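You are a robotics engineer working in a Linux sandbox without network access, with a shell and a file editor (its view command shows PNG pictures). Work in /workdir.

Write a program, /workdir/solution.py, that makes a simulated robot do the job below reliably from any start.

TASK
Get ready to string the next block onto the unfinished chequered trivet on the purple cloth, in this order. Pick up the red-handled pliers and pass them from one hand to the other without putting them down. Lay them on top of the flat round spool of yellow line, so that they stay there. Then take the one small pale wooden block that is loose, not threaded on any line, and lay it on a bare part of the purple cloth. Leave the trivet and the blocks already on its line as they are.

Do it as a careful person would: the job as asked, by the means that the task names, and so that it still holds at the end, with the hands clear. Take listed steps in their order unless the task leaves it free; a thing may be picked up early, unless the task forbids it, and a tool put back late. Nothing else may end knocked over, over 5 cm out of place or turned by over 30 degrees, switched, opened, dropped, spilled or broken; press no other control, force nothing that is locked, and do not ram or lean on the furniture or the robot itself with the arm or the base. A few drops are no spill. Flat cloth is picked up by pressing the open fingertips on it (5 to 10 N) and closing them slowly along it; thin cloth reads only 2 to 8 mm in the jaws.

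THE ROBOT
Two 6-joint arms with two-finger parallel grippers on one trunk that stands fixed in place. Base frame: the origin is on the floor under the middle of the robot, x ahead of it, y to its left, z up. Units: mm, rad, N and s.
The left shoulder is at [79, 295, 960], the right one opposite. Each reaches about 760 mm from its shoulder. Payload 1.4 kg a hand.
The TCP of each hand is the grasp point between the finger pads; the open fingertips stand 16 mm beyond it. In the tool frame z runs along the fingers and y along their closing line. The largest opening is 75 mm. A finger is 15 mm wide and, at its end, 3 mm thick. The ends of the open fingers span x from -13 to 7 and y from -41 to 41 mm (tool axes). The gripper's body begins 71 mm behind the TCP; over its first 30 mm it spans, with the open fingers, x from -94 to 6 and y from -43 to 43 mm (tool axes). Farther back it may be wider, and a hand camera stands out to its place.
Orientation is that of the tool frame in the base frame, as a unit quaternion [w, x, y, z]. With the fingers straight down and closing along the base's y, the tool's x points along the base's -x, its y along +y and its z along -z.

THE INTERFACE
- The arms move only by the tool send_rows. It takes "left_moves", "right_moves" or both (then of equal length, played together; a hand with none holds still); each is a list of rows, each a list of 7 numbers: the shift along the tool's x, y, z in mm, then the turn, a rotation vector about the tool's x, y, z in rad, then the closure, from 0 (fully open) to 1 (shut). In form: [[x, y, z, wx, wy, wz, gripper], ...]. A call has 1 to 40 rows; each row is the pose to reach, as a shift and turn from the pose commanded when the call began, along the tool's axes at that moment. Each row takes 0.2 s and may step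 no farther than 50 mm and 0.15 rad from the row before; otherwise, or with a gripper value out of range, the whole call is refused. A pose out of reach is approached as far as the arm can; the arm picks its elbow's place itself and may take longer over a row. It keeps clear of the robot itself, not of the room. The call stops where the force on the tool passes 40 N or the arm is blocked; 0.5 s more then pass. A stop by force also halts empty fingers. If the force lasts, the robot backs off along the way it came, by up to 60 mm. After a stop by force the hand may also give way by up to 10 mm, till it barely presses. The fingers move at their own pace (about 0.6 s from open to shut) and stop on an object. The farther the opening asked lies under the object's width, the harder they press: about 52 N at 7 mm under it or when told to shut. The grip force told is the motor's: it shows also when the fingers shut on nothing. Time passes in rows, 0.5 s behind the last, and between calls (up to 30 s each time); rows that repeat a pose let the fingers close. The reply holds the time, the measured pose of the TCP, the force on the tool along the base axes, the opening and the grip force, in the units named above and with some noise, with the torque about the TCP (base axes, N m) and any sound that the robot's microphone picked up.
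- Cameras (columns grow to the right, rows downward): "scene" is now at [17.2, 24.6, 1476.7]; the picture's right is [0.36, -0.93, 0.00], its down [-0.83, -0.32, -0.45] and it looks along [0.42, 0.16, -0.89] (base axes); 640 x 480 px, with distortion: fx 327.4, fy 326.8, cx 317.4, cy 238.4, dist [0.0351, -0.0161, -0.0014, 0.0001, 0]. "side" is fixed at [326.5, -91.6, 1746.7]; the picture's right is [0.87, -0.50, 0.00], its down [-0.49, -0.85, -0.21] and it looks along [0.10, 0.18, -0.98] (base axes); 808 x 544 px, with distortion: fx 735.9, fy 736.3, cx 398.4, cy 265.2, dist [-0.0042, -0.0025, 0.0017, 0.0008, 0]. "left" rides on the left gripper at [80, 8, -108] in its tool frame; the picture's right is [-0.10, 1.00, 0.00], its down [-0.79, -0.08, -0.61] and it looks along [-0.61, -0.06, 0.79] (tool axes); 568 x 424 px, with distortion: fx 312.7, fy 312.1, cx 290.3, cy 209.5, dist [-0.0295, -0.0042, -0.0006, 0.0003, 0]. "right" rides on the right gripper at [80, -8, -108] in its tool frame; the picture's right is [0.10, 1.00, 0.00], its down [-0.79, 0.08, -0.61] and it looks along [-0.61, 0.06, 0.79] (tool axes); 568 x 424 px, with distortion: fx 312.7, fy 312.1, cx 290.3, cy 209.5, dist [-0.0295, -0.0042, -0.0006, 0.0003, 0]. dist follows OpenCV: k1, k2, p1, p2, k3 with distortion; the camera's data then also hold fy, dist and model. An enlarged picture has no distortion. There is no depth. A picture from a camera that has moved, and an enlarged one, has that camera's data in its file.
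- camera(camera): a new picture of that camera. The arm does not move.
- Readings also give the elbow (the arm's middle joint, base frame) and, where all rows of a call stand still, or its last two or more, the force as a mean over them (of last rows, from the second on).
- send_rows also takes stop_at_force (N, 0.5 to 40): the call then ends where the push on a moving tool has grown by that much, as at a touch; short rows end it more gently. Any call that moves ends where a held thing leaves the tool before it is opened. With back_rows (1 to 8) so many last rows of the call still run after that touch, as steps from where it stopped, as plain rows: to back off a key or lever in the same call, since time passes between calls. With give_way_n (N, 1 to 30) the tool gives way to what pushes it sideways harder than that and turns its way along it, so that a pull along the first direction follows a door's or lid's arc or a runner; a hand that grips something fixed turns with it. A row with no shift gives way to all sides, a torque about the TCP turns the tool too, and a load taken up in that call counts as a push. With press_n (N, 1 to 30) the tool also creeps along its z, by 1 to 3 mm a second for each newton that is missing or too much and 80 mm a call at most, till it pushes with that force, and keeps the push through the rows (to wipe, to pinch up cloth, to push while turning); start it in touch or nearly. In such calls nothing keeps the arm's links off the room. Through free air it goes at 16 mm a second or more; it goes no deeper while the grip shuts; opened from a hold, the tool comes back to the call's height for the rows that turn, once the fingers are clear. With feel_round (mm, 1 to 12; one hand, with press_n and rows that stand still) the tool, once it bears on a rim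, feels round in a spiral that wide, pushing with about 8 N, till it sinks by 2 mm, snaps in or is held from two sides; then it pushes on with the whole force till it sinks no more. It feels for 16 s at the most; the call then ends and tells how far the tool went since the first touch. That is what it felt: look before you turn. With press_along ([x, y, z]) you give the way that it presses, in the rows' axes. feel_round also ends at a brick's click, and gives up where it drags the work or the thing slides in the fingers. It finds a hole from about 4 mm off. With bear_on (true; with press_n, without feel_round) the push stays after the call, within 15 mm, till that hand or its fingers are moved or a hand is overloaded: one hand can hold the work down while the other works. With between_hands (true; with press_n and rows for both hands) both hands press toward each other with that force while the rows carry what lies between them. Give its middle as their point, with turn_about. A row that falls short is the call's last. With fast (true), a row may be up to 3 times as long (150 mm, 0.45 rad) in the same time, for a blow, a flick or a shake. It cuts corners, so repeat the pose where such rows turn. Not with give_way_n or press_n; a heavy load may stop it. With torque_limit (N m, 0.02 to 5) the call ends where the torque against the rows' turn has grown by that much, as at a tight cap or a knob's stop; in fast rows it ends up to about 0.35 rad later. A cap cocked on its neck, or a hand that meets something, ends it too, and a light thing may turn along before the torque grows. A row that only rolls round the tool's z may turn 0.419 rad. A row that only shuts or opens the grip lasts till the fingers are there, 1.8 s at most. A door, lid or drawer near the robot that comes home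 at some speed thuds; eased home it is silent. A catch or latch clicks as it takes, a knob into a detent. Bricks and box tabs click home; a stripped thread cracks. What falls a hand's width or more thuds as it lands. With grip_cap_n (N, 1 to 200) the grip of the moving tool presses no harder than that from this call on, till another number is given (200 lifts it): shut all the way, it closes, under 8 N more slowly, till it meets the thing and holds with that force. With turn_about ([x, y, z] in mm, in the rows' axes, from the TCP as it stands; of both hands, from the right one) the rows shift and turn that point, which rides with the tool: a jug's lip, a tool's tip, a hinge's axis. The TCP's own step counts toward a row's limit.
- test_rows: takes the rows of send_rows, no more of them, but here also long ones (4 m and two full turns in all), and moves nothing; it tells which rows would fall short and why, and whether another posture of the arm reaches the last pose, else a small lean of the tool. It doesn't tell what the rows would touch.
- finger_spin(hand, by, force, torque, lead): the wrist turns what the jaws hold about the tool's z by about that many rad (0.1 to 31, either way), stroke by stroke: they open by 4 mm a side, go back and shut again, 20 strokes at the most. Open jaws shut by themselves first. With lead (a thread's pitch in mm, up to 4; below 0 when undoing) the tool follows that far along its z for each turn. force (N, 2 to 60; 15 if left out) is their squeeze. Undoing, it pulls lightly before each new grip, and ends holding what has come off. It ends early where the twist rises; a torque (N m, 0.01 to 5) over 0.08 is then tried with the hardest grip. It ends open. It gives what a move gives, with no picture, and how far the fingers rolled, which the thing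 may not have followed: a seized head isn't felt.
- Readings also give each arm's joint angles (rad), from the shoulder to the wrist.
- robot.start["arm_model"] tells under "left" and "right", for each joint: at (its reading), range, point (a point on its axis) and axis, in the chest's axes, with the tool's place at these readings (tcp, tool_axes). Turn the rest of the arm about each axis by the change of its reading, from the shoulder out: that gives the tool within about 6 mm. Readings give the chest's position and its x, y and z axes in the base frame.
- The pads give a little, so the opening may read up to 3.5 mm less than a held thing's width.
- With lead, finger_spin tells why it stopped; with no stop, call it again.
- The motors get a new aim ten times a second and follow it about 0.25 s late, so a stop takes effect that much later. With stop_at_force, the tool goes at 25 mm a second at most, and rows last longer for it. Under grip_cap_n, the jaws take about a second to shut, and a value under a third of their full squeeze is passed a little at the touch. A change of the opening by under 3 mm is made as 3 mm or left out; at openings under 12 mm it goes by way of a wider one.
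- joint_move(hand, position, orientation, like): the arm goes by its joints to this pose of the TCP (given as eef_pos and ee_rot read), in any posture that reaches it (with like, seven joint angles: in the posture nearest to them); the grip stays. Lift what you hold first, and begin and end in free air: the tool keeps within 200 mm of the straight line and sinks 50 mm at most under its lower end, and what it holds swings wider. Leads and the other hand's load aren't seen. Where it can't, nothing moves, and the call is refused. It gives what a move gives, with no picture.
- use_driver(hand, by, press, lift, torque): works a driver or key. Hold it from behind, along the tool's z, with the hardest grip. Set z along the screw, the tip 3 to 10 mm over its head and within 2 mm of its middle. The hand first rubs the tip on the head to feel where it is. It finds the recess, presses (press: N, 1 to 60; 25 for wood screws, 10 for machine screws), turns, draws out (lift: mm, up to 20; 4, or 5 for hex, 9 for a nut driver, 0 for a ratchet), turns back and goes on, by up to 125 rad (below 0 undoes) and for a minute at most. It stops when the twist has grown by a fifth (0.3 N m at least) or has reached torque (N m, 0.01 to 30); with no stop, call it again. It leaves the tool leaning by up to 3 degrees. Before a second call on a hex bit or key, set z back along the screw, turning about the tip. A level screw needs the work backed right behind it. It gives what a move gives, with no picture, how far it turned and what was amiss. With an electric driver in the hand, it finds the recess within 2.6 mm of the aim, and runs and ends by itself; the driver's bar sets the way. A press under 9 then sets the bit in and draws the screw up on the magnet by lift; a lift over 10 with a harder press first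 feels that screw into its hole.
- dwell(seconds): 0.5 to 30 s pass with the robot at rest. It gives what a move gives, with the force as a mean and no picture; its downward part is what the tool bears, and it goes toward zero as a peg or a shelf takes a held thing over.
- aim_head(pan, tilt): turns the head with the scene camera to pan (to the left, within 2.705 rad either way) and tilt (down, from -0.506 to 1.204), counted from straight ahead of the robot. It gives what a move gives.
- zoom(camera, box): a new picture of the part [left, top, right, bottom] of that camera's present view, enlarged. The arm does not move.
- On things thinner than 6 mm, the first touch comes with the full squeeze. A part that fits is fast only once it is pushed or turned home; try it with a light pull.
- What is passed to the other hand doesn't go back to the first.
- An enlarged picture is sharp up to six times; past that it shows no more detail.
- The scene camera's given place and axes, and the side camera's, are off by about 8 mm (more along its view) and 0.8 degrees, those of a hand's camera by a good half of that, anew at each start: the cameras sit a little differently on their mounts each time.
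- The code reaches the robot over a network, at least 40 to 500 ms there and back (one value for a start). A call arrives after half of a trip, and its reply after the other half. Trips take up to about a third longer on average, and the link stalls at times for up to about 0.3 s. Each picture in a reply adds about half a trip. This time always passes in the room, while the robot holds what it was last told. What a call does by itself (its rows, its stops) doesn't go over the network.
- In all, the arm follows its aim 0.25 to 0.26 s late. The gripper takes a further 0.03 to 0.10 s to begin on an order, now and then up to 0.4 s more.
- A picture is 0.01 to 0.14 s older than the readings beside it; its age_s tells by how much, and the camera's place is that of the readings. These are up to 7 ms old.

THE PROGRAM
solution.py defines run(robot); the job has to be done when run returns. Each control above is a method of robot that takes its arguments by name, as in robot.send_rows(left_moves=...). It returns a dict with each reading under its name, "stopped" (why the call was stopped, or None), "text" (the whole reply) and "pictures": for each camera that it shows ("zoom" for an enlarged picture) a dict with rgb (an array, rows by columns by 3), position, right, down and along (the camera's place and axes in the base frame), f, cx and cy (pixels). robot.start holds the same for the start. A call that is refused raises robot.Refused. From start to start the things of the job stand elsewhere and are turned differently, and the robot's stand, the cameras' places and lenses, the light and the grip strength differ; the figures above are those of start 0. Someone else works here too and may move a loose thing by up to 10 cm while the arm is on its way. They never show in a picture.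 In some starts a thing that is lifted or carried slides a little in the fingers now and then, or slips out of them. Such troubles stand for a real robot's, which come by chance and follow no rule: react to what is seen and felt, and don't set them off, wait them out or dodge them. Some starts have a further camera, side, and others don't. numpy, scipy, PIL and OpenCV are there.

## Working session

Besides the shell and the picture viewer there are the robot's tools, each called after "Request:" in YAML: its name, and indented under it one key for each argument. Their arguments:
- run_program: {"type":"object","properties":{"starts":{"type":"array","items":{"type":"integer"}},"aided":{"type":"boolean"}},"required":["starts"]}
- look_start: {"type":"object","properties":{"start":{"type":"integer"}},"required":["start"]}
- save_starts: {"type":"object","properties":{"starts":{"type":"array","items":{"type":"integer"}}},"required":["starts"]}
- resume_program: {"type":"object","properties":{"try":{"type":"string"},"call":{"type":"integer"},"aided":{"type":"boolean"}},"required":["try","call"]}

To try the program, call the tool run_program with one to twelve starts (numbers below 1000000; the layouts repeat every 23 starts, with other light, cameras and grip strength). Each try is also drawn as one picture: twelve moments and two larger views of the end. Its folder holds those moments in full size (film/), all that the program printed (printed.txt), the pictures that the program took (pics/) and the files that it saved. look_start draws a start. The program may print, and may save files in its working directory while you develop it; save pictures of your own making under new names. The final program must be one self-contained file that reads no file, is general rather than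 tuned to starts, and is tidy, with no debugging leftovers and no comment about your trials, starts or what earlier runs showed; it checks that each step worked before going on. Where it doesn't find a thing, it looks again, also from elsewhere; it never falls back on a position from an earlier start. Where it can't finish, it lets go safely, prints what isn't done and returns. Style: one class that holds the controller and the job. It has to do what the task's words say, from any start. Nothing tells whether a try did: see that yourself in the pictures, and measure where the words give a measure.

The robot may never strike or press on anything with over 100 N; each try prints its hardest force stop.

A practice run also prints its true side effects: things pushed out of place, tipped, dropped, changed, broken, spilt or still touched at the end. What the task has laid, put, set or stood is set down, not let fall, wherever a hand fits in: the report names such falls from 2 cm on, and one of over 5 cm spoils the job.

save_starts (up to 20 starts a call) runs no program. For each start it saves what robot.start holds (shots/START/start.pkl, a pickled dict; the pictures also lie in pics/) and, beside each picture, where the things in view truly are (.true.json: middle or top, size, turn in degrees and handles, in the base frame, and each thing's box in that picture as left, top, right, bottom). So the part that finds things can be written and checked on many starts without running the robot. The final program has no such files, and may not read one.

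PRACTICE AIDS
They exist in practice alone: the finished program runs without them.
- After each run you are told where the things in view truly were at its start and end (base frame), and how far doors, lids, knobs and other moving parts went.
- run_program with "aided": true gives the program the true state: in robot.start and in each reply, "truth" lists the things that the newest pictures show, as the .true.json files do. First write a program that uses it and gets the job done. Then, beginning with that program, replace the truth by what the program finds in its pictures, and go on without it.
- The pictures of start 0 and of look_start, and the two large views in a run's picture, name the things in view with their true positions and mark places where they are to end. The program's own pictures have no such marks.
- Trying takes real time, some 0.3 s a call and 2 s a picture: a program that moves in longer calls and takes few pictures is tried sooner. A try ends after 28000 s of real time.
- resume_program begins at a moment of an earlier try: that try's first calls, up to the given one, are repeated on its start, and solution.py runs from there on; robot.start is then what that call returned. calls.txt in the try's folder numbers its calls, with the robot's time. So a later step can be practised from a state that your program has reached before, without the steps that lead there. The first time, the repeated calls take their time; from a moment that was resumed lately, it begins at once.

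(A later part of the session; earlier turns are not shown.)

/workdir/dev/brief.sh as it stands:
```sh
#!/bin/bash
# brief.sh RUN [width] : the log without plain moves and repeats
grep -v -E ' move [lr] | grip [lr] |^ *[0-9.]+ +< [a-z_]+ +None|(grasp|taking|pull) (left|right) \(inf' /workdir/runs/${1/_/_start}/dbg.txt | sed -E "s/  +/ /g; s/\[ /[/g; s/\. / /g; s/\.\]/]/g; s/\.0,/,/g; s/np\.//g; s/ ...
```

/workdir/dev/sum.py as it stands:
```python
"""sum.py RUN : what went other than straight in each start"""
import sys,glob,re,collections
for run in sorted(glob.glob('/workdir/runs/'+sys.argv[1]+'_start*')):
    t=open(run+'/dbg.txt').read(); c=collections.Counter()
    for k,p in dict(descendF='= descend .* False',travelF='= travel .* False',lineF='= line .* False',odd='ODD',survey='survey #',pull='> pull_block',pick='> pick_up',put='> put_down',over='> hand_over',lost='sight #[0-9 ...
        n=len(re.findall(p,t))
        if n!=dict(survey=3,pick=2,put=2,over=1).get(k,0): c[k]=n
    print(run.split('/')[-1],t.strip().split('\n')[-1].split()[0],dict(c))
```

Request:
run_program:
  starts: [106,117,112,118,119,120,121,122]
  aided: true

```text
start 106: the program ran to its end; ended at 263 s after 102 calls; force stops 0; side effects: none; picture: runs/022_start106/film.png
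truly, at the start (base frame, mm): pliers middle [168.0, 451.0, 768.0], turned -97.0 degrees; line spool middle [407.0, -93.0, 771.0], turned -126.0 degrees; pale wooden block middle [551.0, 161.0, 764.0], turned -34.0 degrees; microfibre cloth middle [421.0, 216.0, 761.0], its own corners [[386.0, 336.0, 762.0], [310.0, 153.0, 762.0], [456.0, 93.0, 762.0], [530.0, 282.0, 762.0]], 100% lying open; threading needle middle [377.0, 34.0, 761.0], turned -35.0 degrees; working line middle [353.0, 116.0, 762.0]; spool line middle [453.0, -53.0, 764.0]; outer strung block middle [375.0, 160.0, 766.0], turned -3.0 degrees; block pair middle [356.0, 191.0, 767.0], turned to -0.1 degrees (shut 0.0, open 16.0); inner strung block middle [381.0, 186.0, 766.0], turned -17.0 degrees; block pair middle [405.0, 176.0, 766.0], turned to -0.1 degrees (shut 0.0, open 16.0); block pair middle [430.0, 169.0, 766.0], turned to -0.1 degrees (shut 0.0, open 16.0); block pair middle [363.0, 216.0, 767.0], turned to -0.1 degrees (shut 0.0, open 16.0); block pair middle [455.0, 161.0, 767.0], turned to -0.1 degrees (shut 0.0, open 16.0); block pair middle [388.0, 208.0, 766.0], turned to -0.1 degrees (shut 0.0, open 16.0); block pair middle [413.0, 201.0, 766.0], turned to -0.1 degrees (shut 0.0, open 16.0)
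truly, at the end (base frame, mm): pliers middle [408.0, -79.0, 790.0], turned -41.0 degrees; line spool middle [407.0, -93.0, 771.0], turned -125.0 degrees; pale wooden block middle [431.0, 127.0, 766.0], turned -28.0 degrees; microfibre cloth middle [421.0, 216.0, 761.0], its own corners [[386.0, 336.0, 762.0], [311.0, 153.0, 762.0], [457.0, 93.0, 762.0], [530.0, 281.0, 762.0]], 100% lying open; rubber stamp middle [612.0, -308.0, 797.0], turned -135.0 degrees; spool line middle [453.0, -53.0, 764.0]; block pair middle [386.0, 290.0, 767.0], turned to 0.1 degrees (shut 0.0, open 16.0); block pair middle [378.0, 265.0, 767.0], turned to 0.1 degrees (shut 0.0, open 16.0); block pair middle [411.0, 282.0, 766.0], turned to 0.1 degrees (shut 0.0, open 16.0); block pair middle [371.0, 241.0, 767.0], turned to -1.5 degrees (shut 0.0, open 16.0); block pair middle [403.0, 258.0, 766.0], turned to 0.0 degrees (shut 0.0, open 16.0); dark wooden block middle [587.0, -118.0, 768.0], turned -16.0 degrees; block pair middle [363.0, 216.0, 767.0], turned to -0.0 degrees (shut 0.0, open 16.0); block pair middle [435.0, 275.0, 766.0], turned to 0.1 degrees (shut 0.0, open 16.0); block pair middle [396.0, 233.0, 766.0], turned to -0.8 degrees (shut 0.0, open 16.0); dark wooden block middle [614.0, -140.0, 768.0], turned -55.0 degrees
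truly, parts that move: block pair turns from 0 (shut) to 16 (open) degrees: -0.1 at the start, -0.1 to -0 on the way, -0 at the end; block pair turns from 0 (shut) to 16 (open) degrees: -0.1 at the start, -0.1 to -0 on the way, -0 at the end; block pair turns from 0 (shut) to 16 (open) degrees: -0.1 at the start, -0.1 to -0 on the way, -0 at the end; block pair turns from 0 (shut) to 16 (open) degrees: -0.1 at the start, -0.1 to -0 on the way, -0 at the end; block pair turns from 0 (shut) to 16 (open) degrees: -0.1 at the start, -0.1 to -0 on the way, -0 at the end; block pair turns from 0 (shut) to 16 (open) degrees: -0.1 at the start, -0.1 to -0 on the way, -0 at the end; block pair turns from 0 (shut) to 16 (open) degrees: -0.1 at the start, -0.1 to -0 on the way, -0 at the end; block pair turns from 0 (shut) to 16 (open) degrees: 0.1 at the start, 0.1 to 0.1 on the way, 0.1 at the end

start 117: the program ran to its end; ended at 305 s after 112 calls; force stops 0; side effects: none; picture: runs/022_start117/film.png
truly, at the start (base frame, mm): pliers middle [277.0, 325.0, 768.0], turned 122.0 degrees; line spool middle [589.0, -66.0, 771.0], turned -101.0 degrees; pale wooden block middle [643.0, 120.0, 764.0], turned -136.0 degrees; microfibre cloth middle [562.0, 216.0, 761.0], its own corners [[527.0, 336.0, 762.0], [452.0, 153.0, 762.0], [598.0, 93.0, 762.0], [672.0, 282.0, 762.0]], 100% lying open; block pair middle [497.0, 191.0, 767.0], turned to -0.0 degrees (shut 0.0, open 16.0); block pair middle [505.0, 216.0, 767.0], turned to -0.1 degrees (shut 0.0, open 16.0); working line middle [495.0, 116.0, 762.0]; outer strung block middle [516.0, 160.0, 766.0], turned -3.0 degrees; block pair middle [512.0, 241.0, 767.0], turned to -1.5 degrees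 (shut 0.0, open 16.0); inner strung block middle [523.0, 186.0, 766.0], turned -17.0 degrees; block pair middle [530.0, 208.0, 766.0], turned to -0.1 degrees (shut 0.0, open 16.0); block pair middle [520.0, 265.0, 767.0], turned to 0.0 degrees (shut 0.0, open 16.0); block pair middle [537.0, 233.0, 766.0], turned to -0.8 degrees (shut 0.0, open 16.0); spool line middle [615.0, -11.0, 764.0]; block pair middle [547.0, 176.0, 766.0], turned to -0.1 degrees (shut 0.0, open 16.0); block pair middle [527.0, 290.0, 767.0], turned to 0.1 degrees (shut 0.0, open 16.0)
truly, at the end (base frame, mm): pliers middle [582.0, -57.0, 790.0], turned 10.0 degrees; line spool middle [590.0, -65.0, 771.0], turned -102.0 degrees; pale wooden block middle [584.0, 125.0, 767.0], turned -147.0 degrees; microfibre cloth middle [562.0, 216.0, 761.0], its own corners [[527.0, 336.0, 762.0], [452.0, 153.0, 762.0], [598.0, 94.0, 762.0], [672.0, 282.0, 762.0]], 100% lying open
truly, parts that move: block pair turns from 0 (shut) to 16 (open) degrees: -0 at the start, -0 to -0 on the way, -0 at the end; block pair turns from 0 (shut) to 16 (open) degrees: -0.1 at the start, -0.1 to -0 on the way, -0 at the end; block pair turns from 0 (shut) to 16 (open) degrees: -1.5 at the start, -1.5 to -1.5 on the way, -1.5 at the end; block pair turns from 0 (shut) to 16 (open) degrees: -0.1 at the start, -0.1 to 0 on the way, -0 at the end; block pair turns from 0 (shut) to 16 (open) degrees: 0 at the start, 0 to 0.1 on the way, 0.1 at the end; block pair turns from 0 (shut) to 16 (open) degrees: -0.8 at the start, -0.8 to -0.8 on the way, -0.8 at the end; block pair turns from 0 (shut) to 16 (open) degrees: -0.1 at the start, -0.2 to -0.1 on the way, -0.1 at the end; block pair turns from 0 (shut) to 16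 (open) degrees: 0.1 at the start, 0.1 to 0.1 on the way, 0.1 at the end

start 112: the program ran to its end; ended at 322 s after 112 calls; force stops 0; side effects: none; picture: runs/022_start112/film.png
truly, at the start (base frame, mm): pliers middle [333.0, 372.0, 768.0], turned 155.0 degrees; line spool middle [552.0, -94.0, 771.0], turned 142.0 degrees; pale wooden block middle [714.0, 142.0, 764.0], turned -103.0 degrees; microfibre cloth middle [562.0, 216.0, 761.0], its own corners [[527.0, 336.0, 762.0], [452.0, 153.0, 762.0], [598.0, 93.0, 762.0], [672.0, 282.0, 762.0]], 100% lying open; block pair middle [497.0, 191.0, 767.0], turned to -0.1 degrees (shut 0.0, open 16.0); block pair middle [505.0, 216.0, 767.0], turned to -0.1 degrees (shut 0.0, open 16.0); working line middle [495.0, 116.0, 762.0]; block pair middle [512.0, 241.0, 767.0], turned to -1.5 degrees (shut 0.0, open 16.0); outer strung block middle [516.0, 160.0, 766.0], turned -3.0 degrees; inner strung block middle [523.0, 186.0, 766.0], turned -17.0 degrees; block pair middle [530.0, 208.0, 766.0], turned to -0.1 degrees (shut 0.0, open 16.0); block pair middle [520.0, 265.0, 767.0], turned to 0.0 degrees (shut 0.0, open 16.0); block pair middle [537.0, 233.0, 766.0], turned to -0.8 degrees (shut 0.0, open 16.0); block pair middle [547.0, 176.0, 766.0], turned to -0.1 degrees (shut 0.0, open 16.0); block pair middle [527.0, 290.0, 767.0], turned to 0.1 degrees (shut 0.0, open 16.0); block pair middle [554.0, 201.0, 766.0], turned to -0.1 degrees (shut 0.0, open 16.0)
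truly, at the end (base frame, mm): pliers middle [548.0, -82.0, 790.0], turned -2.0 degrees; line spool middle [555.0, -94.0, 771.0], turned 143.0 degrees; pale wooden block middle [582.0, 128.0, 767.0], turned -89.0 degrees; microfibre cloth middle [562.0, 216.0, 761.0], its own corners [[527.0, 336.0, 762.0], [452.0, 153.0, 762.0], [597.0, 93.0, 762.0], [672.0, 281.0, 762.0]], 100% lying open; spool line middle [593.0, -141.0, 764.0]
truly, parts that move: block pair turns from 0 (shut) to 16 (open) degrees: -0.1 at the start, -0.1 to -0.1 on the way, -0.1 at the end; block pair turns from 0 (shut) to 16 (open) degrees: -0.1 at the start, -0.1 to -0 on the way, -0 at the end; block pair turns from 0 (shut) to 16 (open) degrees: -1.5 at the start, -1.5 to -1.5 on the way, -1.5 at the end; block pair turns from 0 (shut) to 16 (open) degrees: -0.1 at the start, -0.1 to -0 on the way, -0 at the end; block pair turns from 0 (shut) to 16 (open) degrees: 0 at the start, 0 to 0.1 on the way, 0.1 at the end; block pair turns from 0 (shut) to 16 (open) degrees: -0.8 at the start, -0.8 to -0.8 on the way, -0.8 at the end; block pair turns from 0 (shut) to 16 (open) degrees: -0.1 at the start, -0.1 to -0.1 on the way, -0.1 at the end; block pair turns from 0 (shut) to 16 (open) degrees: 0.1 at the start, 0.1 to 0.1 on the way, 0.1 at the end

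start 118: the program ran to its end; ended at 325 s after 114 calls; force stops 0; side effects: none; picture: runs/022_start118/film.png
truly, at the start (base frame, mm): pliers middle [270.0, 418.0, 768.0], turned 121.0 degrees; line spool middle [583.0, -72.0, 771.0], turned 70.0 degrees; pale wooden block middle [700.0, 93.0, 764.0], turned -146.0 degrees; microfibre cloth middle [562.0, 216.0, 761.0], its own corners [[527.0, 336.0, 762.0], [452.0, 153.0, 762.0], [598.0, 93.0, 762.0], [672.0, 282.0, 762.0]], 100% lying open; block pair middle [497.0, 191.0, 767.0], turned to -0.1 degrees (shut 0.0, open 16.0); block pair middle [505.0, 216.0, 767.0], turned to -0.1 degrees (shut 0.0, open 16.0); block pair middle [512.0, 241.0, 767.0], turned to -1.5 degrees (shut 0.0, open 16.0); working line middle [495.0, 116.0, 762.0]; outer strung block middle [516.0, 160.0, 766.0], turned -3.0 degrees; inner strung block middle [523.0, 186.0, 766.0], turned -17.0 degrees; block pair middle [530.0, 208.0, 766.0], turned to -0.1 degrees (shut 0.0, open 16.0); block pair middle [520.0, 265.0, 767.0], turned to 0.0 degrees (shut 0.0, open 16.0); block pair middle [537.0, 233.0, 766.0], turned to -0.8 degrees (shut 0.0, open 16.0); block pair middle [527.0, 290.0, 767.0], turned to 0.1 degrees (shut 0.0, open 16.0); block pair middle [547.0, 176.0, 766.0], turned to -0.1 degrees (shut 0.0, open 16.0); block pair middle [544.0, 258.0, 766.0], turned to 0.0 degrees (shut 0.0, open 16.0)
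truly, at the end (base frame, mm): pliers middle [575.0, -68.0, 790.0], turned 28.0 degrees; line spool middle [585.0, -71.0, 771.0], turned 70.0 degrees; pale wooden block middle [584.0, 124.0, 767.0], turned -164.0 degrees; microfibre cloth middle [563.0, 216.0, 761.0], its own corners [[527.0, 336.0, 762.0], [455.0, 152.0, 762.0], [601.0, 94.0, 762.0], [672.0, 282.0, 762.0]], 100% lying open; spool line middle [551.0, -122.0, 764.0]
truly, parts that move: block pair turns from 0 (shut) to 16 (open) degrees: -0.1 at the start, -0.1 to -0.1 on the way, -0.1 at the end; block pair turns from 0 (shut) to 16 (open) degrees: -0.1 at the start, -0.1 to -0 on the way, -0 at the end; block pair turns from 0 (shut) to 16 (open) degrees: -1.5 at the start, -1.5 to -1.5 on the way, -1.5 at the end; block pair turns from 0 (shut) to 16 (open) degrees: -0.1 at the start, -0.1 to -0 on the way, -0 at the end; block pair turns from 0 (shut) to 16 (open) degrees: 0 at the start, 0 to 0.1 on the way, 0.1 at the end; block pair turns from 0 (shut) to 16 (open) degrees: -0.8 at the start, -0.8 to -0.8 on the way, -0.8 at the end; block pair turns from 0 (shut) to 16 (open) degrees: 0.1 at the start, 0.1 to 0.1 on the way, 0.1 at the end; block pair turns from 0 (shut) to 16 (open) degrees: -0.1 at the start, -0.1 to -0 on the way, -0 at the end

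start 119: the program ran to its end; ended at 330 s after 112 calls; force stops 0; side effects: none; picture: runs/022_start119/film.png
truly, at the start (base frame, mm): pliers middle [292.0, 303.0, 768.0], turned -150.0 degrees; line spool middle [507.0, -61.0, 771.0], turned -3.0 degrees; pale wooden block middle [683.0, 146.0, 764.0], turned 11.0 degrees; microfibre cloth middle [491.0, 216.0, 761.0], its own corners [[456.0, 336.0, 762.0], [381.0, 153.0, 762.0], [527.0, 93.0, 762.0], [601.0, 282.0, 762.0]], 100% lying open; spool line middle [449.0, -44.0, 764.0]; threading needle middle [447.0, 34.0, 761.0], turned -35.0 degrees; block pair middle [427.0, 191.0, 767.0], turned to -0.1 degrees (shut 0.0, open 16.0); working line middle [424.0, 116.0, 762.0]; block pair middle [434.0, 216.0, 767.0], turned to -0.1 degrees (shut 0.0, open 16.0); outer strung block middle [446.0, 160.0, 766.0], turned -3.0 degrees; inner strung block middle [452.0, 186.0, 766.0], turned -17.0 degrees; block pair middle [442.0, 241.0, 767.0], turned to -1.5 degrees (shut 0.0, open 16.0); block pair middle [459.0, 208.0, 766.0], turned to -0.1 degrees (shut 0.0, open 16.0); block pair middle [476.0, 176.0, 766.0], turned to -0.1 degrees (shut 0.0, open 16.0); block pair middle [449.0, 265.0, 767.0], turned to 0.0 degrees (shut 0.0, open 16.0); block pair middle [466.0, 233.0, 766.0], turned to -0.8 degrees (shut 0.0, open 16.0)
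truly, at the end (base frame, mm): pliers middle [500.0, -67.0, 790.0], turned 79.0 degrees; line spool middle [508.0, -61.0, 771.0], turned -3.0 degrees; pale wooden block middle [511.0, 125.0, 767.0], turned -5.0 degrees; microfibre cloth middle [491.0, 215.0, 761.0], its own corners [[457.0, 336.0, 762.0], [381.0, 153.0, 762.0], [526.0, 93.0, 762.0], [601.0, 281.0, 762.0]], 100% lying open; spool line middle [449.0, -44.0, 764.0]; rubber stamp middle [682.0, -307.0, 797.0], turned -135.0 degrees; block pair middle [457.0, 290.0, 767.0], turned to 0.1 degrees (shut 0.0, open 16.0); block pair middle [449.0, 265.0, 767.0], turned to 0.1 degrees (shut 0.0, open 16.0)
truly, parts that move: block pair turns from 0 (shut) to 16 (open) degrees: -0.1 at the start, -0.1 to -0.1 on the way, -0.1 at the end; block pair turns from 0 (shut) to 16 (open) degrees: -0.1 at the start, -0.1 to -0 on the way, -0 at the end; block pair turns from 0 (shut) to 16 (open) degrees: -1.5 at the start, -1.5 to -1.5 on the way, -1.5 at the end; block pair turns from 0 (shut) to 16 (open) degrees: -0.1 at the start, -0.1 to -0.1 on the way, -0.1 at the end; block pair turns from 0 (shut) to 16 (open) degrees: -0.1 at the start, -0.1 to -0.1 on the way, -0.1 at the end; block pair turns from 0 (shut) to 16 (open) degrees: 0 at the start, 0 to 0.1 on the way, 0.1 at the end; block pair turns from 0 (shut) to 16 (open) degrees: -0.8 at the start, -0.8 to -0.8 on the way, -0.8 at the end; block pair turns from 0 (shut) to 16 (open) degrees: -0.1 at the start, -0.1 to -0.1 on the way, -0.1 at the end

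start 120: the program ran to its end; ended at 176 s after 45 calls; force stops 0; side effects: pliers was dragged, not carried; picture: runs/022_start120/film.png
truly, at the start (base frame, mm): pliers middle [228.0, 334.0, 768.0], turned -47.0 degrees; line spool middle [602.0, 40.0, 771.0], turned 57.0 degrees; pale wooden block middle [709.0, 131.0, 764.0], turned 30.0 degrees; microfibre cloth middle [491.0, 216.0, 761.0], its own corners [[456.0, 336.0, 762.0], [381.0, 153.0, 762.0], [527.0, 93.0, 762.0], [601.0, 282.0, 762.0]], 100% lying open; block pair middle [427.0, 191.0, 767.0], turned to -0.1 degrees (shut 0.0, open 16.0); block pair middle [434.0, 216.0, 767.0], turned to -0.1 degrees (shut 0.0, open 16.0); block pair middle [442.0, 241.0, 767.0], turned to -1.5 degrees (shut 0.0, open 16.0); block pair middle [449.0, 265.0, 767.0], turned to 0.0 degrees (shut 0.0, open 16.0); inner strung block middle [452.0, 186.0, 766.0], turned -17.0 degrees; block pair middle [459.0, 208.0, 766.0], turned to -0.1 degrees (shut 0.0, open 16.0); block pair middle [457.0, 290.0, 767.0], turned to 0.1 degrees (shut 0.0, open 16.0); block pair middle [466.0, 233.0, 766.0], turned to -0.8 degrees (shut 0.0, open 16.0); outer strung block middle [446.0, 160.0, 766.0], turned -3.0 degrees; block pair middle [474.0, 258.0, 766.0], turned to 0.0 degrees (shut 0.0, open 16.0); working line middle [424.0, 116.0, 762.0]; block pair middle [481.0, 283.0, 766.0], turned to 0.1 degrees (shut 0.0, open 16.0)
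truly, at the end (base frame, mm): pliers middle [171.0, 348.0, 768.0], turned -68.0 degrees; line spool middle [602.0, 40.0, 771.0], turned 57.0 degrees; pale wooden block middle [637.0, 147.0, 764.0], turned 44.0 degrees; microfibre cloth middle [491.0, 216.0, 761.0], its own corners [[456.0, 336.0, 762.0], [381.0, 153.0, 762.0], [527.0, 93.0, 762.0], [601.0, 282.0, 762.0]], 100% lying open; rubber stamp middle [682.0, -307.0, 797.0], turned -135.0 degrees; block pair middle [457.0, 290.0, 767.0], turned to 0.1 degrees (shut 0.0, open 16.0); block pair middle [449.0, 265.0, 767.0], turned to 0.0 degrees (shut 0.0, open 16.0)
truly, parts that move: block pair turns from 0 (shut) to 16 (open) degrees: -0.1 at the start, -0.1 to -0.1 on the way, -0.1 at the end; block pair turns from 0 (shut) to 16 (open) degrees: -0.1 at the start, -0.1 to -0.1 on the way, -0.1 at the end; block pair turns from 0 (shut) to 16 (open) degrees: -1.5 at the start, -1.5 to -1.5 on the way, -1.5 at the end; block pair turns from 0 (shut) to 16 (open) degrees: 0 at the start, 0 to 0 on the way, 0 at the end; block pair turns from 0 (shut) to 16 (open) degrees: -0.1 at the start, -0.1 to -0.1 on the way, -0.1 at the end; block pair turns from 0 (shut) to 16 (open) degrees: 0.1 at the start, 0.1 to 0.1 on the way, 0.1 at the end; block pair turns from 0 (shut) to 16 (open) degrees: -0.8 at the start, -0.8 to -0.8 on the way, -0.8 at the end; block pair turns from 0 (shut) to 16 (open) degrees: 0 at the start, 0 to 0 on the way, 0 at the end
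Not done: pass the pliers from one hand to the other
Not done: lay the pliers on the spool
Not done: lay the loose block on the cloth

start 121: the program ran to its end; ended at 355 s after 122 calls; force stops 0; side effects: none; picture: runs/022_start121/film.png
truly, at the start (base frame, mm): pliers middle [369.0, 412.0, 768.0], turned 160.0 degrees; line spool middle [537.0, -39.0, 771.0], turned 101.0 degrees; pale wooden block middle [643.0, 47.0, 764.0], turned -141.0 degrees; microfibre cloth middle [491.0, 216.0, 761.0], its own corners [[456.0, 336.0, 762.0], [381.0, 153.0, 762.0], [527.0, 93.0, 762.0], [601.0, 282.0, 762.0]], 100% lying open; threading needle middle [447.0, 34.0, 761.0], turned -35.0 degrees; spool line middle [534.0, -100.0, 764.0]; working line middle [424.0, 116.0, 762.0]; block pair middle [427.0, 191.0, 767.0], turned to -0.1 degrees (shut 0.0, open 16.0); block pair middle [434.0, 216.0, 767.0], turned to -0.1 degrees (shut 0.0, open 16.0); outer strung block middle [446.0, 160.0, 766.0], turned -3.0 degrees; inner strung block middle [452.0, 186.0, 766.0], turned -17.0 degrees; block pair middle [442.0, 241.0, 767.0], turned to -1.5 degrees (shut 0.0, open 16.0); block pair middle [459.0, 208.0, 766.0], turned to -0.1 degrees (shut 0.0, open 16.0); block pair middle [449.0, 265.0, 767.0], turned to 0.0 degrees (shut 0.0, open 16.0); block pair middle [476.0, 176.0, 766.0], turned to -0.1 degrees (shut 0.0, open 16.0); block pair middle [466.0, 233.0, 766.0], turned to -0.8 degrees (shut 0.0, open 16.0)
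truly, at the end (base frame, mm): pliers middle [528.0, -29.0, 790.0], turned 8.0 degrees; line spool middle [539.0, -38.0, 771.0], turned 102.0 degrees; pale wooden block middle [505.0, 127.0, 767.0], turned -131.0 degrees; microfibre cloth middle [492.0, 215.0, 761.0], its own corners [[456.0, 336.0, 762.0], [386.0, 151.0, 762.0], [530.0, 94.0, 762.0], [601.0, 281.0, 762.0]], 100% lying open; spool line middle [536.0, -99.0, 764.0]
truly, parts that move: block pair turns from 0 (shut) to 16 (open) degrees: -0.1 at the start, -0.1 to -0 on the way, -0 at the end; block pair turns from 0 (shut) to 16 (open) degrees: -0.1 at the start, -0.1 to -0 on the way, -0 at the end; block pair turns from 0 (shut) to 16 (open) degrees: -1.5 at the start, -1.5 to -1.5 on the way, -1.5 at the end; block pair turns from 0 (shut) to 16 (open) degrees: -0.1 at the start, -0.1 to -0 on the way, -0 at the end; block pair turns from 0 (shut) to 16 (open) degrees: 0 at the start, 0 to 0 on the way, 0 at the end; block pair turns from 0 (shut) to 16 (open) degrees: -0.1 at the start, -0.1 to -0.1 on the way, -0.1 at the end; block pair turns from 0 (shut) to 16 (open) degrees: -0.8 at the start, -0.8 to -0.8 on the way, -0.8 at the end; block pair turns from 0 (shut) to 16 (open) degrees: -0.1 at the start, -0.1 to -0 on the way, -0 at the end

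start 122: the program ran to its end; ended at 324 s after 114 calls; force stops 0; side effects: none; picture: runs/022_start122/film.png
truly, at the start (base frame, mm): pliers middle [228.0, 317.0, 768.0], turned -46.0 degrees; line spool middle [557.0, -103.0, 771.0], turned 35.0 degrees; pale wooden block middle [709.0, -11.0, 764.0], turned 85.0 degrees; microfibre cloth middle [562.0, 216.0, 761.0], its own corners [[527.0, 336.0, 762.0], [452.0, 153.0, 762.0], [598.0, 93.0, 762.0], [672.0, 282.0, 762.0]], 100% lying open; spool line middle [500.0, -124.0, 763.0]; threading needle middle [518.0, 34.0, 761.0], turned -35.0 degrees; block pair middle [497.0, 191.0, 767.0], turned to -0.1 degrees (shut 0.0, open 16.0); working line middle [495.0, 116.0, 762.0]; block pair middle [505.0, 216.0, 767.0], turned to -0.1 degrees (shut 0.0, open 16.0); outer strung block middle [517.0, 160.0, 766.0], turned -3.0 degrees; inner strung block middle [523.0, 186.0, 766.0], turned -17.0 degrees; block pair middle [512.0, 241.0, 767.0], turned to -1.5 degrees (shut 0.0, open 16.0); block pair middle [530.0, 208.0, 766.0], turned to -0.1 degrees (shut 0.0, open 16.0); block pair middle [520.0, 265.0, 767.0], turned to 0.0 degrees (shut 0.0, open 16.0); block pair middle [547.0, 176.0, 766.0], turned to -0.1 degrees (shut 0.0, open 16.0); block pair middle [537.0, 233.0, 766.0], turned to -0.8 degrees (shut 0.0, open 16.0)
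truly, at the end (base frame, mm): pliers middle [546.0, -99.0, 790.0], turned 29.0 degrees; line spool middle [558.0, -102.0, 771.0], turned 34.0 degrees; pale wooden block middle [576.0, 128.0, 767.0], turned 93.0 degrees; microfibre cloth middle [564.0, 215.0, 761.0], its own corners [[527.0, 336.0, 762.0], [457.0, 150.0, 762.0], [602.0, 94.0, 762.0], [672.0, 282.0, 762.0]], 100% lying open; spool line middle [501.0, -123.0, 763.0]
truly, parts that move: block pair turns from 0 (shut) to 16 (open) degrees: -0.1 at the start, -0.1 to -0.1 on the way, -0.1 at the end; block pair turns from 0 (shut) to 16 (open) degrees: -0.1 at the start, -0.1 to -0.1 on the way, -0.1 at the end; block pair turns from 0 (shut) to 16 (open) degrees: -1.5 at the start, -1.5 to -1.5 on the way, -1.5 at the end; block pair turns from 0 (shut) to 16 (open) degrees: -0.1 at the start, -0.1 to -0 on the way, -0 at the end; block pair turns from 0 (shut) to 16 (open) degrees: 0 at the start, 0 to 0 on the way, 0 at the end; block pair turns from 0 (shut) to 16 (open) degrees: -0.1 at the start, -0.1 to -0.1 on the way, -0.1 at the end; block pair turns from 0 (shut) to 16 (open) degrees: -0.8 at the start, -0.8 to -0.8 on the way, -0.8 at the end; block pair turns from 0 (shut) to 16 (open) degrees: -0.1 at the start, -0.1 to -0 on the way, -0 at the end
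```

```bash
cd /workdir && python dev/sum.py 022; dev/brief.sh 022_120 190
```

```text
022_start106 262.8 {}
022_start112 320.6 {'pull': 1}
022_start117 303.1 {'descendF': 1}
022_start118 323.2 {'pull': 1}
022_start119 328.7 {'lineF': 2, 'over': 2}
022_start120 176.1 {'descendF': 1, 'survey': 1, 'pull': 2, 'pick': 9, 'put': 0, 'over': 0}
022_start121 353.7 {'survey': 4, 'pull': 1, 'pick': 3, 'lost': 1}
022_start122 321.6 {'pull': 1}
 16 survey #2 {pliers: [213 345 768 ]@-46, spool: [584 47 782 ]@-170, block: [689 139 764 ]@31, cloth: [487 132 762]@0} yaw 45 {pliers: False, block: False} ..
 16 > pass_pliers
 16 > pull_block
 16 = block_pull left (2, [706 139 773.8] z(1,36), 0, [-50 -0 -0 ])
 39 sight #7 l block [689 139 764 ]@30 1.00/1.00 off [-24 10 2] [0 -0 1 ] true [709, 131, 764.0]@30
 39 = block_pull left (1.7, [704 139 772.6] z(1,44), 0, [-50 -0 -0 ])
 43 sight #8 l block [689 140 764 ]@31 1.00/1.00 off [-24 10 2] [0 -0 1.3] true [709, 131, 764.0]@30
 47 sight #9 l block [690 143 764 ]@31 1.00/0.70 off [-24 10 2] [0 -0 1 ] true [709, 131, 764.0]@30
 51 sight #10 l block [690 143 764 ]@31 off [-24 10 2] [0 -0 1 ] true [715, 131, 770.0]@35
 60 < pull_block True
 60 = block_grasp left (6.4, [648 142 776.8] z(14,40), 35.0)
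 60 = pliers_grasp left (1.4, [247 308 776.9] z(134,8), 55.0)
 60 = taking right (3.2, [-45 0 4.9] z(0,28))
 60 = pliers_grasp right (13.6, [250 302 779.6] z(112,45), 55.0)
 60 = taking left (2.7, [-27 0 4.9] z(0,28))
 60 > pick_up left pliers pliers_grasp 200
 60 = pliers_grasp left (1.4, [247 308 776.9] z(134,8), 55.0)
 84 sight #12 l pliers [213 345 768 ]@-47 0.89/0.47 off [-18 5 1] [-0 -2 0.3] true [228, 334, 768.0]@-47
 84 = pliers_grasp left (0.6, [247 308 776.9] z(133,8), 55.0)
 87 sight #13 l pliers [168 358 768 ]@-82 .. off [-18 5 0] [-0 -2 0.3] true [171, 348, 768.0]@-68
 87 = descend left False
 98 sight #14 l pliers [168 358 768 ]@-82 off [-18 5 0] [-0 -2 0.5] true [171, 348, 768.0]@-68
 98 < pick_up False
 98 > pass_pliers
 98 = block_grasp left (6.5, [648 142 776.8] z(14,40), 35.0)
 98 > pull_block
 98 = block_pull left (2.3, [670 141 773.8] z(-15,36), 0, [-48 12 -0 ])
 111 sight #15 l block [658 139 764 ]@31 0.98/1.00 off [-18 5 4] [0 -1 0.9] true [674, 135, 764.0]@32
 111 = block_pull left (1.4, [673 136 773.8] z(-15,36), 0, [-48 13 -0 ])
 114 sight #16 l block [657 140 764 ]@33 0.97/1.00 off [-18 5 3] [0 -0 0.7] true [674, 135, 764.0]@32
 118 sight #17 l block [658 140 764 ]@32 0.98/0.64 off [-18 5 2] [0 -1 0.7] true [674, 135, 764.0]@32
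 121 sight #18 l block [658 140 764 ]@34 0.99/0.50 off [-18 5 3] [0 -1 0.5] true [674, 135, 764.0]@32
 131 < pull_block True
 131 = block_grasp left (3.4, [618 155 777.3] z(-43,32), 47.0)
 131 = taking right (3.1, [-27 0 4.9] z(0,28))
 131 = taking left (2.4, [-27 0 4.9] z(0,28))
 131 > pick_up left pliers pliers_grasp 200
 131 < pick_up False
 131 > pass_pliers
 131 = block_grasp left (3.4, [618 155 777.3] z(-43,32), 47.0)
 131 = taking right (3.1, [-27 0 4.9] z(0,28))
 131 = taking left (2.4, [-27 0 4.9] z(0,28))
 131 > pick_up left pliers pliers_grasp 200
 131 < pick_up False
 131 > pass_pliers
 131 = block_grasp left (3.4, [618 155 777.3] z(-43,32), 47.0)
 131 = taking right (3.1, [-27 0 4.9] z(0,28))
 131 = taking left (2.4, [-27 0 4.9] z(0,28))
 131 > pick_up left pliers pliers_grasp 200
 131 < pick_up False
 131 > pass_pliers
 131 = block_grasp left (3.4, [618 155 777.3] z(-43,32), 47.0)
 131 = taking right (3.1, [-27 0 4.9] z(0,28))
 131 = taking left (2.4, [-27 0 4.9] z(0,28))
 131 > pick_up left pliers pliers_grasp 200
 131 < pick_up False
 131 > pass_pliers
 131 = block_grasp left (3.4, [618 155 777.3] z(-43,32), 47.0)
 131 = taking right (3.1, [-27 0 4.9] z(0,28))
 131 = taking left (2.4, [-27 0 4.9] z(0,28))
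 131 > pick_up left pliers pliers_grasp 200
 131 < pick_up False
 131 > pass_pliers
 131 = block_grasp left (3.4, [618 155 777.3] z(-43,32), 47.0)
 131 = taking right (3.1, [-27 0 4.9] z(0,28))
 131 = taking left (2.4, [-27 0 4.9] z(0,28))
 131 > pick_up left pliers pliers_grasp 200
 131 < pick_up False
 131 > pass_pliers
 131 = block_grasp left (3.4, [618 155 777.3] z(-43,32), 47.0)
 131 = taking right (3.1, [-27 0 4.9] z(0,28))
 131 = taking left (2.4, [-27 0 4.9] z(0,28))
 131 > pick_up left pliers pliers_grasp 200
 131 < pick_up False
 131 > pass_pliers
 131 = block_grasp left (3.4, [618 155 777.3] z(-43,32), 47.0)
 131 = taking right (3.1, [-27 0 4.9] z(0,28))
 131 = taking left (2.4, [-27 0 4.9] z(0,28))
 131 > pick_up left pliers pliers_grasp 200
 131 < pick_up False
 131 > let_go
 176 END cpu 109 {pliers: False, block: False}
```

View /workdir/runs/022_start120/film.png

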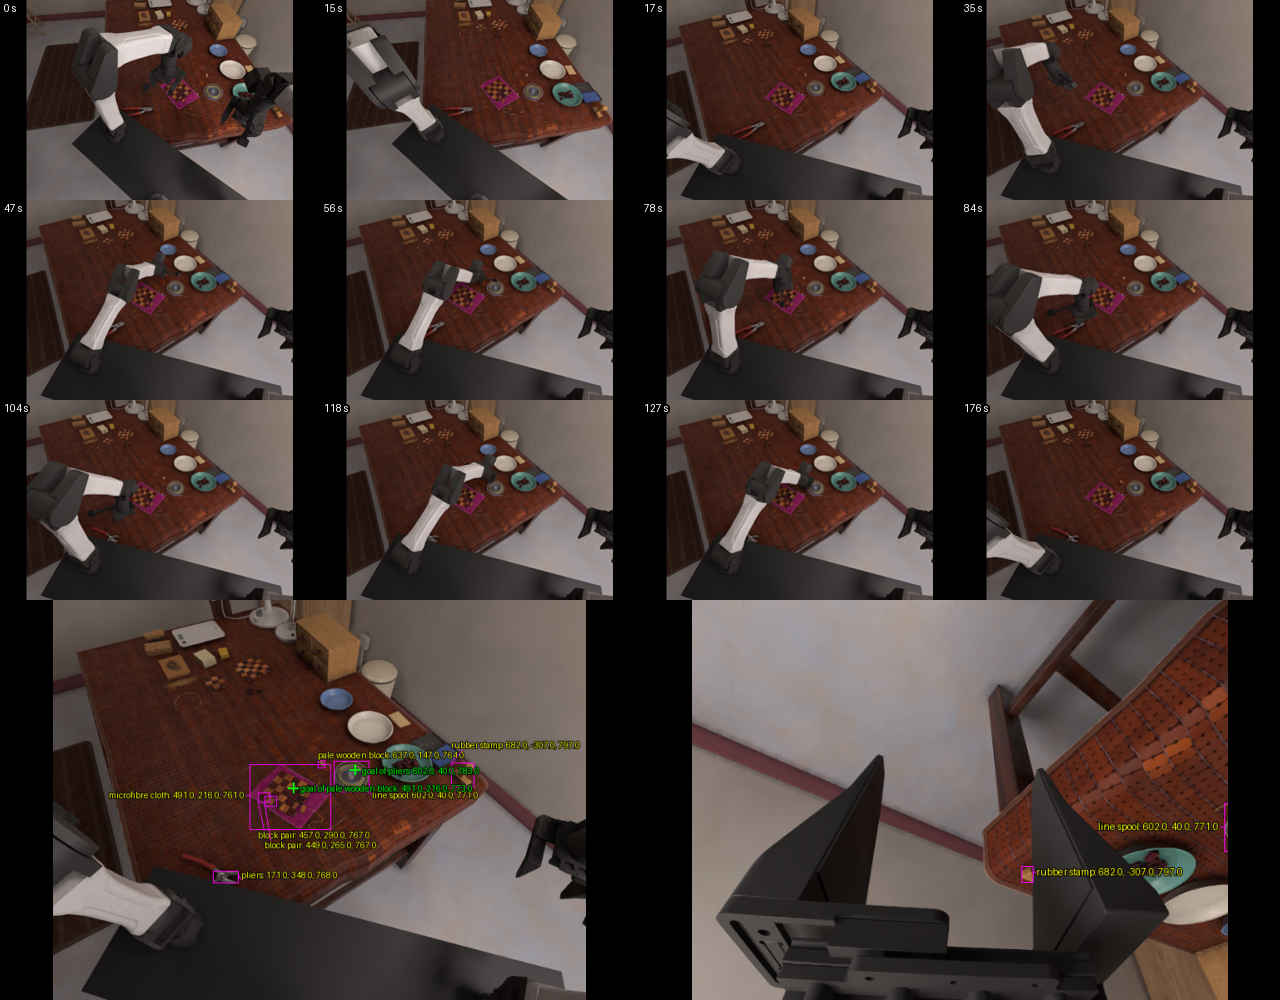

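```bash
cd /workdir && cat dev/parts/a_geom.py; python dev/show.py 022_120 12 13 14
```

```text
"""Pass the pliers from hand to hand, lay them on the spool, then lay the loose block on the cloth.

Lengths are in mm and angles in rad.  A pose is a pair (position, axes); the geometric helpers
take whole arrays of poses, so that many candidates can be judged at once.
"""
import re

import cv2
import numpy as np
from scipy.spatial.transform import Rotation

UP = np.array([0.0, 0.0, 1.0])
SIDE = {"left": 1, "right": -1}
OTHER = {"left": "right", "right": "left"}

# The robot.
UPPER_ARM, FOREARM, WRIST, HAND, TCP_OFFSET, ELBOW_BEND = 264.0, 252.2, 74.0, 166.3, 44.0, 0.2402
JOINT_LOW = np.array([-2.583, -1.536, 0.035, -1.536, 0.035, -2.059])
JOINT_HIGH = np.array([3.019, 2.059, 3.054, 1.536, 3.107, 2.059])
JOINT_PLAY = np.array([4, 12, 8, 4, 4, 5]) * 1e-3          # what friction holds each joint back by
JOINT_STIFFNESS = np.array([80, 80, 80, 12, 12, 12]) * 1e3   # N mm a rad
PLATE = np.array([[-70.0, -432.0, 830.0], [170.0, 432.0, 895.0]])   # the arms' mounting plate
FULL_OPENING = 75.0
PADS = np.array([-1.0, 0.0, 9.0])                           # where the pads meet a low thing (tool frame)
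HOVER = 70.0                                                # how far off a hand stops to look before it comes down
STAND_OFF = 90.0                                            # the same, before it takes something from the other hand
PRESS = 7.0                                                 # how far the soft arm is sent beyond a touch
EASE = 1.0                                                  # how far above that touch it is sent to ease off
RELEASE = 9.0                                               # how far the fingers open to let go
WELL_LAID = 25.0                                            # how far off the spool's middle the pliers may balance
TRIES = 9
FELL_SHORT = r"as far as the arm can: rows? (\d+).*?short by ([\d.]+) mm and ([\d.]+) rad"
PARKING = {"left": (np.array([130.0, 530, 960]), 1.27), "right": (np.array([290.0, -360, 960]), -0.25)}
SURVEY_SPOTS = np.array([[330, 400, 760.0], [620, 300, 760], [400, 0, 760], [680, -80, 760]])

# The things.
TABLE = 760.0
WEAVE = np.array([17.0, 14.87])                             # pitch of the table mat's tiles
BLOCK = np.array([25.0, 13.0, 8.0])
SPOOL_RADIUS, SPOOL_HEIGHT = 55.5, 22.0
HANDLE = np.array([[-82, 20.3, 6.7], [-60, 21, 6.65], [-40, 20.85, 6.7], [-25, 19.7, 6.8], [-12, 18.2, 7.05],
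                   [-3, 16.8, 7.4], [4, 15.5, 8.2], [9, 14.7, 8.7], [13.5, 14, 8.3]])   # place, offset, radius
JAW = np.array([[40, 11.4, 0], [69.5, 12.5, 0], [87.5, 6.7, 0], [87.5, 0, 0]])   # one side of the pliers' head
HINGE = np.array([47.0, 0, 0])
GAPES = np.radians(np.arange(0, 37, 6))                     # how far open the pliers may lie
PLIERS_HALF_HEIGHT = 8.0
TURNED_OVER = np.zeros(3), np.diag([1.0, -1, -1])
CLOTH_AREA = 197.0 * 157.0
CLUTTER_HEIGHT = 33.0
DRAPE = 50.0                                                # how much of the mat's rim may hang over the table's edge
MAT_HUE = 11.0
MAP_ORIGIN, MAP_CELL, MAP_SHAPE = np.array([100.0, -600.0]), 1.5, (900, 600)


def unit(vectors):
    return vectors / np.maximum(np.linalg.norm(vectors, axis=-1, keepdims=True), 1e-9)


def dot(a, b):
    return np.sum(a * b, axis=-1)


def heading(angle):
    """The level unit vector at this angle from the base's x."""
    return np.stack([np.cos(angle), np.sin(angle), np.zeros_like(angle)], -1)


def turned(vectors):
    """Rotation matrices of rotation vectors."""
    vectors = np.asarray(vectors, float)
    return Rotation.from_rotvec(vectors.reshape(-1, 3)).as_matrix().reshape(vectors.shape + (3,))


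def turn_of(axes):
    """Rotation vectors of rotation matrices."""
    return Rotation.from_matrix(axes.reshape(-1, 3, 3)).as_rotvec().reshape(axes.shape[:-1])


def placed(pose, points):
    """Points given in the frame of a pose, in the frame that the pose is given in."""
    return pose[0][..., None, :] + points @ np.swapaxes(pose[1], -1, -2)


def compose(outer, inner):
    return outer[0] + dot(outer[1], inner[0][..., None, :]), outer[1] @ inner[1]


def inverse(pose):
    axes = np.swapaxes(pose[1], -1, -2)
    return -dot(axes, pose[0][..., None, :]), axes


def pointing_down(yaw, tilt=0.0):
    """Tool axes with level jaws, the camera on the side opposite to yaw and the fingers tilted towards yaw."""
    yaw, tilt = np.broadcast_arrays(np.asarray(yaw, float), np.asarray(tilt, float))
    z = np.sin(tilt)[..., None] * heading(yaw) - np.cos(tilt)[..., None] * UP
    y = heading(yaw + np.pi / 2)
    return np.stack([np.cross(y, z), y, z], -1)


def arm_base(hand):
    return np.array([60.0, 300.0 * SIDE[hand], 960.0])


def forward(hand, q):
    """The tool's pose and the places of shoulder, elbow, wrist and hand joint at these joint angles."""
    side = SIDE[hand]
    out = heading(-side * q[..., 0])

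    def link(pitch):
        return np.sin(pitch)[..., None] * out + np.cos(pitch)[..., None] * UP

    pitch = q[..., 1] + q[..., 2] + q[..., 3]
    shoulder = arm_base(hand) + 20 * out
    elbow = shoulder + UPPER_ARM * link(q[..., 1])
    wrist = elbow + FOREARM * link(q[..., 1] + q[..., 2] - ELBOW_BEND)
    knuckle = wrist + WRIST * link(pitch)
    swing, roll = side * (q[..., 4:5] - np.pi / 2), -side * q[..., 5:6]
    z = np.cos(swing) * link(pitch) + np.sin(swing) * np.cross(UP, out)
    unrolled = link(pitch + np.pi / 2)
    x = np.cos(roll) * unrolled + np.sin(roll) * np.cross(z, unrolled)
    pose = knuckle + HAND * z + TCP_OFFSET * x, np.stack([x, np.cross(z, x), z], -1)
    return pose, (shoulder, elbow, wrist, knuckle)


def solve_arm(hand, pose):
    """Joint angles for a tool pose, and the room left to the arm's limits in mm (below 0: out of reach)."""
    side = SIDE[hand]
    x, z = pose[1][..., 0], pose[1][..., 2]
    knuckle = pose[0] - TCP_OFFSET * x - HAND * z - arm_base(hand)
    azimuth = np.arctan2(knuckle[..., 1], knuckle[..., 0])
    out = heading(azimuth)
    swing = np.arcsin(np.clip(dot(z, np.cross(UP, out)), -1, 1))
    pitch = np.arctan2(dot(z, out), z[..., 2]) % (2 * np.pi)
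    ahead, above = dot(knuckle, out) - 20 - WRIST * np.sin(pitch), knuckle[..., 2] - WRIST * np.cos(pitch)
    span = np.hypot(ahead, above)
    bend = np.arccos(np.clip((span ** 2 - UPPER_ARM ** 2 - FOREARM ** 2) / (2 * UPPER_ARM * FOREARM), -1, 1))
    lean = np.arctan2(ahead, above) - np.arctan2(FOREARM * np.sin(bend), UPPER_ARM + FOREARM * np.cos(bend))
    unrolled = np.cos(pitch)[..., None] * out - np.sin(pitch)[..., None] * UP
    roll = np.arctan2(dot(x, np.cross(z, unrolled)), dot(x, unrolled))
    elbow = bend + ELBOW_BEND
    q = np.stack([-side * azimuth, lean, elbow, pitch - lean - elbow, np.pi / 2 + side * swing, -side * roll], -1)
    return q, np.minimum(UPPER_ARM + FOREARM - span, joint_room(q))


def joint_room(q):
    """How far the joints are from their ends, as the way of a point 100 mm from the axis."""
    return 100 * np.minimum(q - JOINT_LOW, JOINT_HIGH - q).min(-1)


def sag(hand, q, weight):
    """How far a weight at the TCP (N) deflects each joint."""
    height = forward(hand, q)[0][0][..., 2:]
    nudged = forward(hand, q[..., None, :] + 1e-3 * np.eye(6))[0][0][..., 2]
    return -weight * (nudged - height) / 1e-3 / JOINT_STIFFNESS


def play(hand, q):
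    """What friction holds each joint back by; the shoulder's grows as the arm reaches out."""
    shoulder, _, _, knuckle = forward(hand, q)[1]
    return JOINT_PLAY * [1, np.linalg.norm((knuckle - shoulder)[:2]) / 400, 1, 1, 1, 1]


def fingertips(opening):
    return np.array([[x, side * (opening / 2 + 1.5), 16.0] for side in (-1, 1) for x in (-8, 7)])


def hand_hull(opening):
    """Points that span the gripper behind its fingertips, with its motor and camera (tool frame)."""
    finger = [(8, 17, -20), (9, 33, -55), (9, 33, -68), (-29, 7, -11), (-50, 10, -38), (-91, 10, -52)]
    points = [(x, side * (opening / 2 + y), z) for side in (-1, 1) for x, y, z in finger]
    points += [(x, y, z) for x in (-94, -44, 6) for y in (-43, 0, 43) for z in (-71, -100)]
    points += [(-44 + 34 * np.cos(a), 34 * np.sin(a), z) for a in np.arange(6) * np.pi / 3 for z in (-140, -185)]
    points += [(x, y, z) for y in (-22, 22) for x, z in ((103, -114), (84, -99), (90, -132))]
    return np.array(points + [(30, 0, -112), (57, 0, -112)], float)


def off_segment(points, start, end):
    """Distance of points from a segment."""
    start, along = start[..., None, :], (end - start)[..., None, :]
    share = np.clip(dot(points - start, along) / dot(along, along), 0, 1)
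    return np.linalg.norm(points - start - share[..., None] * along, axis=-1)


def off_plate(points):
    """Distance of points from the mounting plate, below 0 inside it."""
    beyond = np.maximum(PLATE[0] - points, points - PLATE[1])
    return np.linalg.norm(np.maximum(beyond, 0), axis=-1) + np.minimum(beyond.max(-1), 0)


def level_grid(corner, cell, shape, height):
    rows, columns = np.indices(shape)
    return np.stack([corner[0] + cell * columns, corner[1] + cell * rows, np.full(shape, height)], -1)


MAP_GRID = level_grid(MAP_ORIGIN, MAP_CELL, MAP_SHAPE, TABLE)
BY_PLATE = MAP_GRID[..., 0] < PLATE[1, 0] + 50              # where the plate may hide the table from the head


def cells(points):
    """Column and row of the map's cells under these points."""
    return np.rint((points[..., :2] - MAP_ORIGIN) / MAP_CELL).astype(np.int32)


def on_map(layer, points):
    """A map layer's values under these points."""
    cell = cells(points)
    return layer[np.clip(cell[..., 1], 0, MAP_SHAPE[0] - 1), np.clip(cell[..., 0], 0, MAP_SHAPE[1] - 1)]


def best_spot(layer):
    """The point of the table where a map layer is greatest."""
    return MAP_GRID[np.unravel_index(layer.argmax(), MAP_SHAPE)]


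def level_distance(a, b):
    return np.linalg.norm((a - b)[..., :2], axis=-1)


def within(point, radius):
    """The map's cells near a point."""
    return level_distance(MAP_GRID, point) < radius


def angle_between(axes, other):
    return np.arccos(np.clip((np.sum(axes * other, axis=(-1, -2)) - 1) / 2, -1, 1))


def short_of(value, wanted):
    return np.maximum(wanted - value, 0)


def grid_of(*values):
    """Every combination of the values, one flat array for each."""
    return [a.ravel() for a in np.meshgrid(*values)]


def cheapest(costs, poses):
    """The least cost and its pose."""
    i = np.argmin(costs)
    return costs[i], (poses[0][i], poses[1][i])


def minimise(cost, start, spread, rounds=12, count=200):
    """Cross-entropy search.  cost takes an array of candidates; gives the best one and its cost."""
    random = np.random.default_rng(0)
    best = mean = np.asarray(start, float)
    covariance = np.diag(np.square(np.broadcast_to(spread, best.shape)) + 1e-12)
    for _ in range(rounds):
        steps = random.standard_normal((count, len(best))) @ np.linalg.cholesky(covariance).T
        candidates = np.vstack([best, mean + steps])
        costs = cost(candidates)
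        elite = candidates[np.argsort(costs)[:count // 8]]
        covariance = 0.25 * covariance + 0.75 * (elite - mean).T @ (elite - mean) / len(elite)
        best, mean = elite[0], elite.mean(0)
    return best, costs.min()


def yaw_of(pose):
    return np.arctan2(pose[1][..., 1, 0], pose[1][..., 0, 0])


def lying(x, y, yaw, height):
    """Level poses."""
    return np.stack(np.broadcast_arrays(x, y, height), -1).astype(float), turned(np.asarray(yaw)[..., None] * UP)


def standing(spot, axes, opening, height):
    """Tool poses with the pads over a spot and the lowest fingertip at a height."""
    position = spot - axes @ PADS
    position[..., 2] = height - (axes[..., 2, :] @ fingertips(opening).T).min(-1)
    return position, axes


def backed_off(pose, distance):
    """A tool pose drawn back, half upward and half along the fingers."""
    position = pose[0] + np.asarray(distance)[..., None] * unit(UP - pose[1][..., 2])
    return position, np.broadcast_to(pose[1], position.shape + (3,))
```

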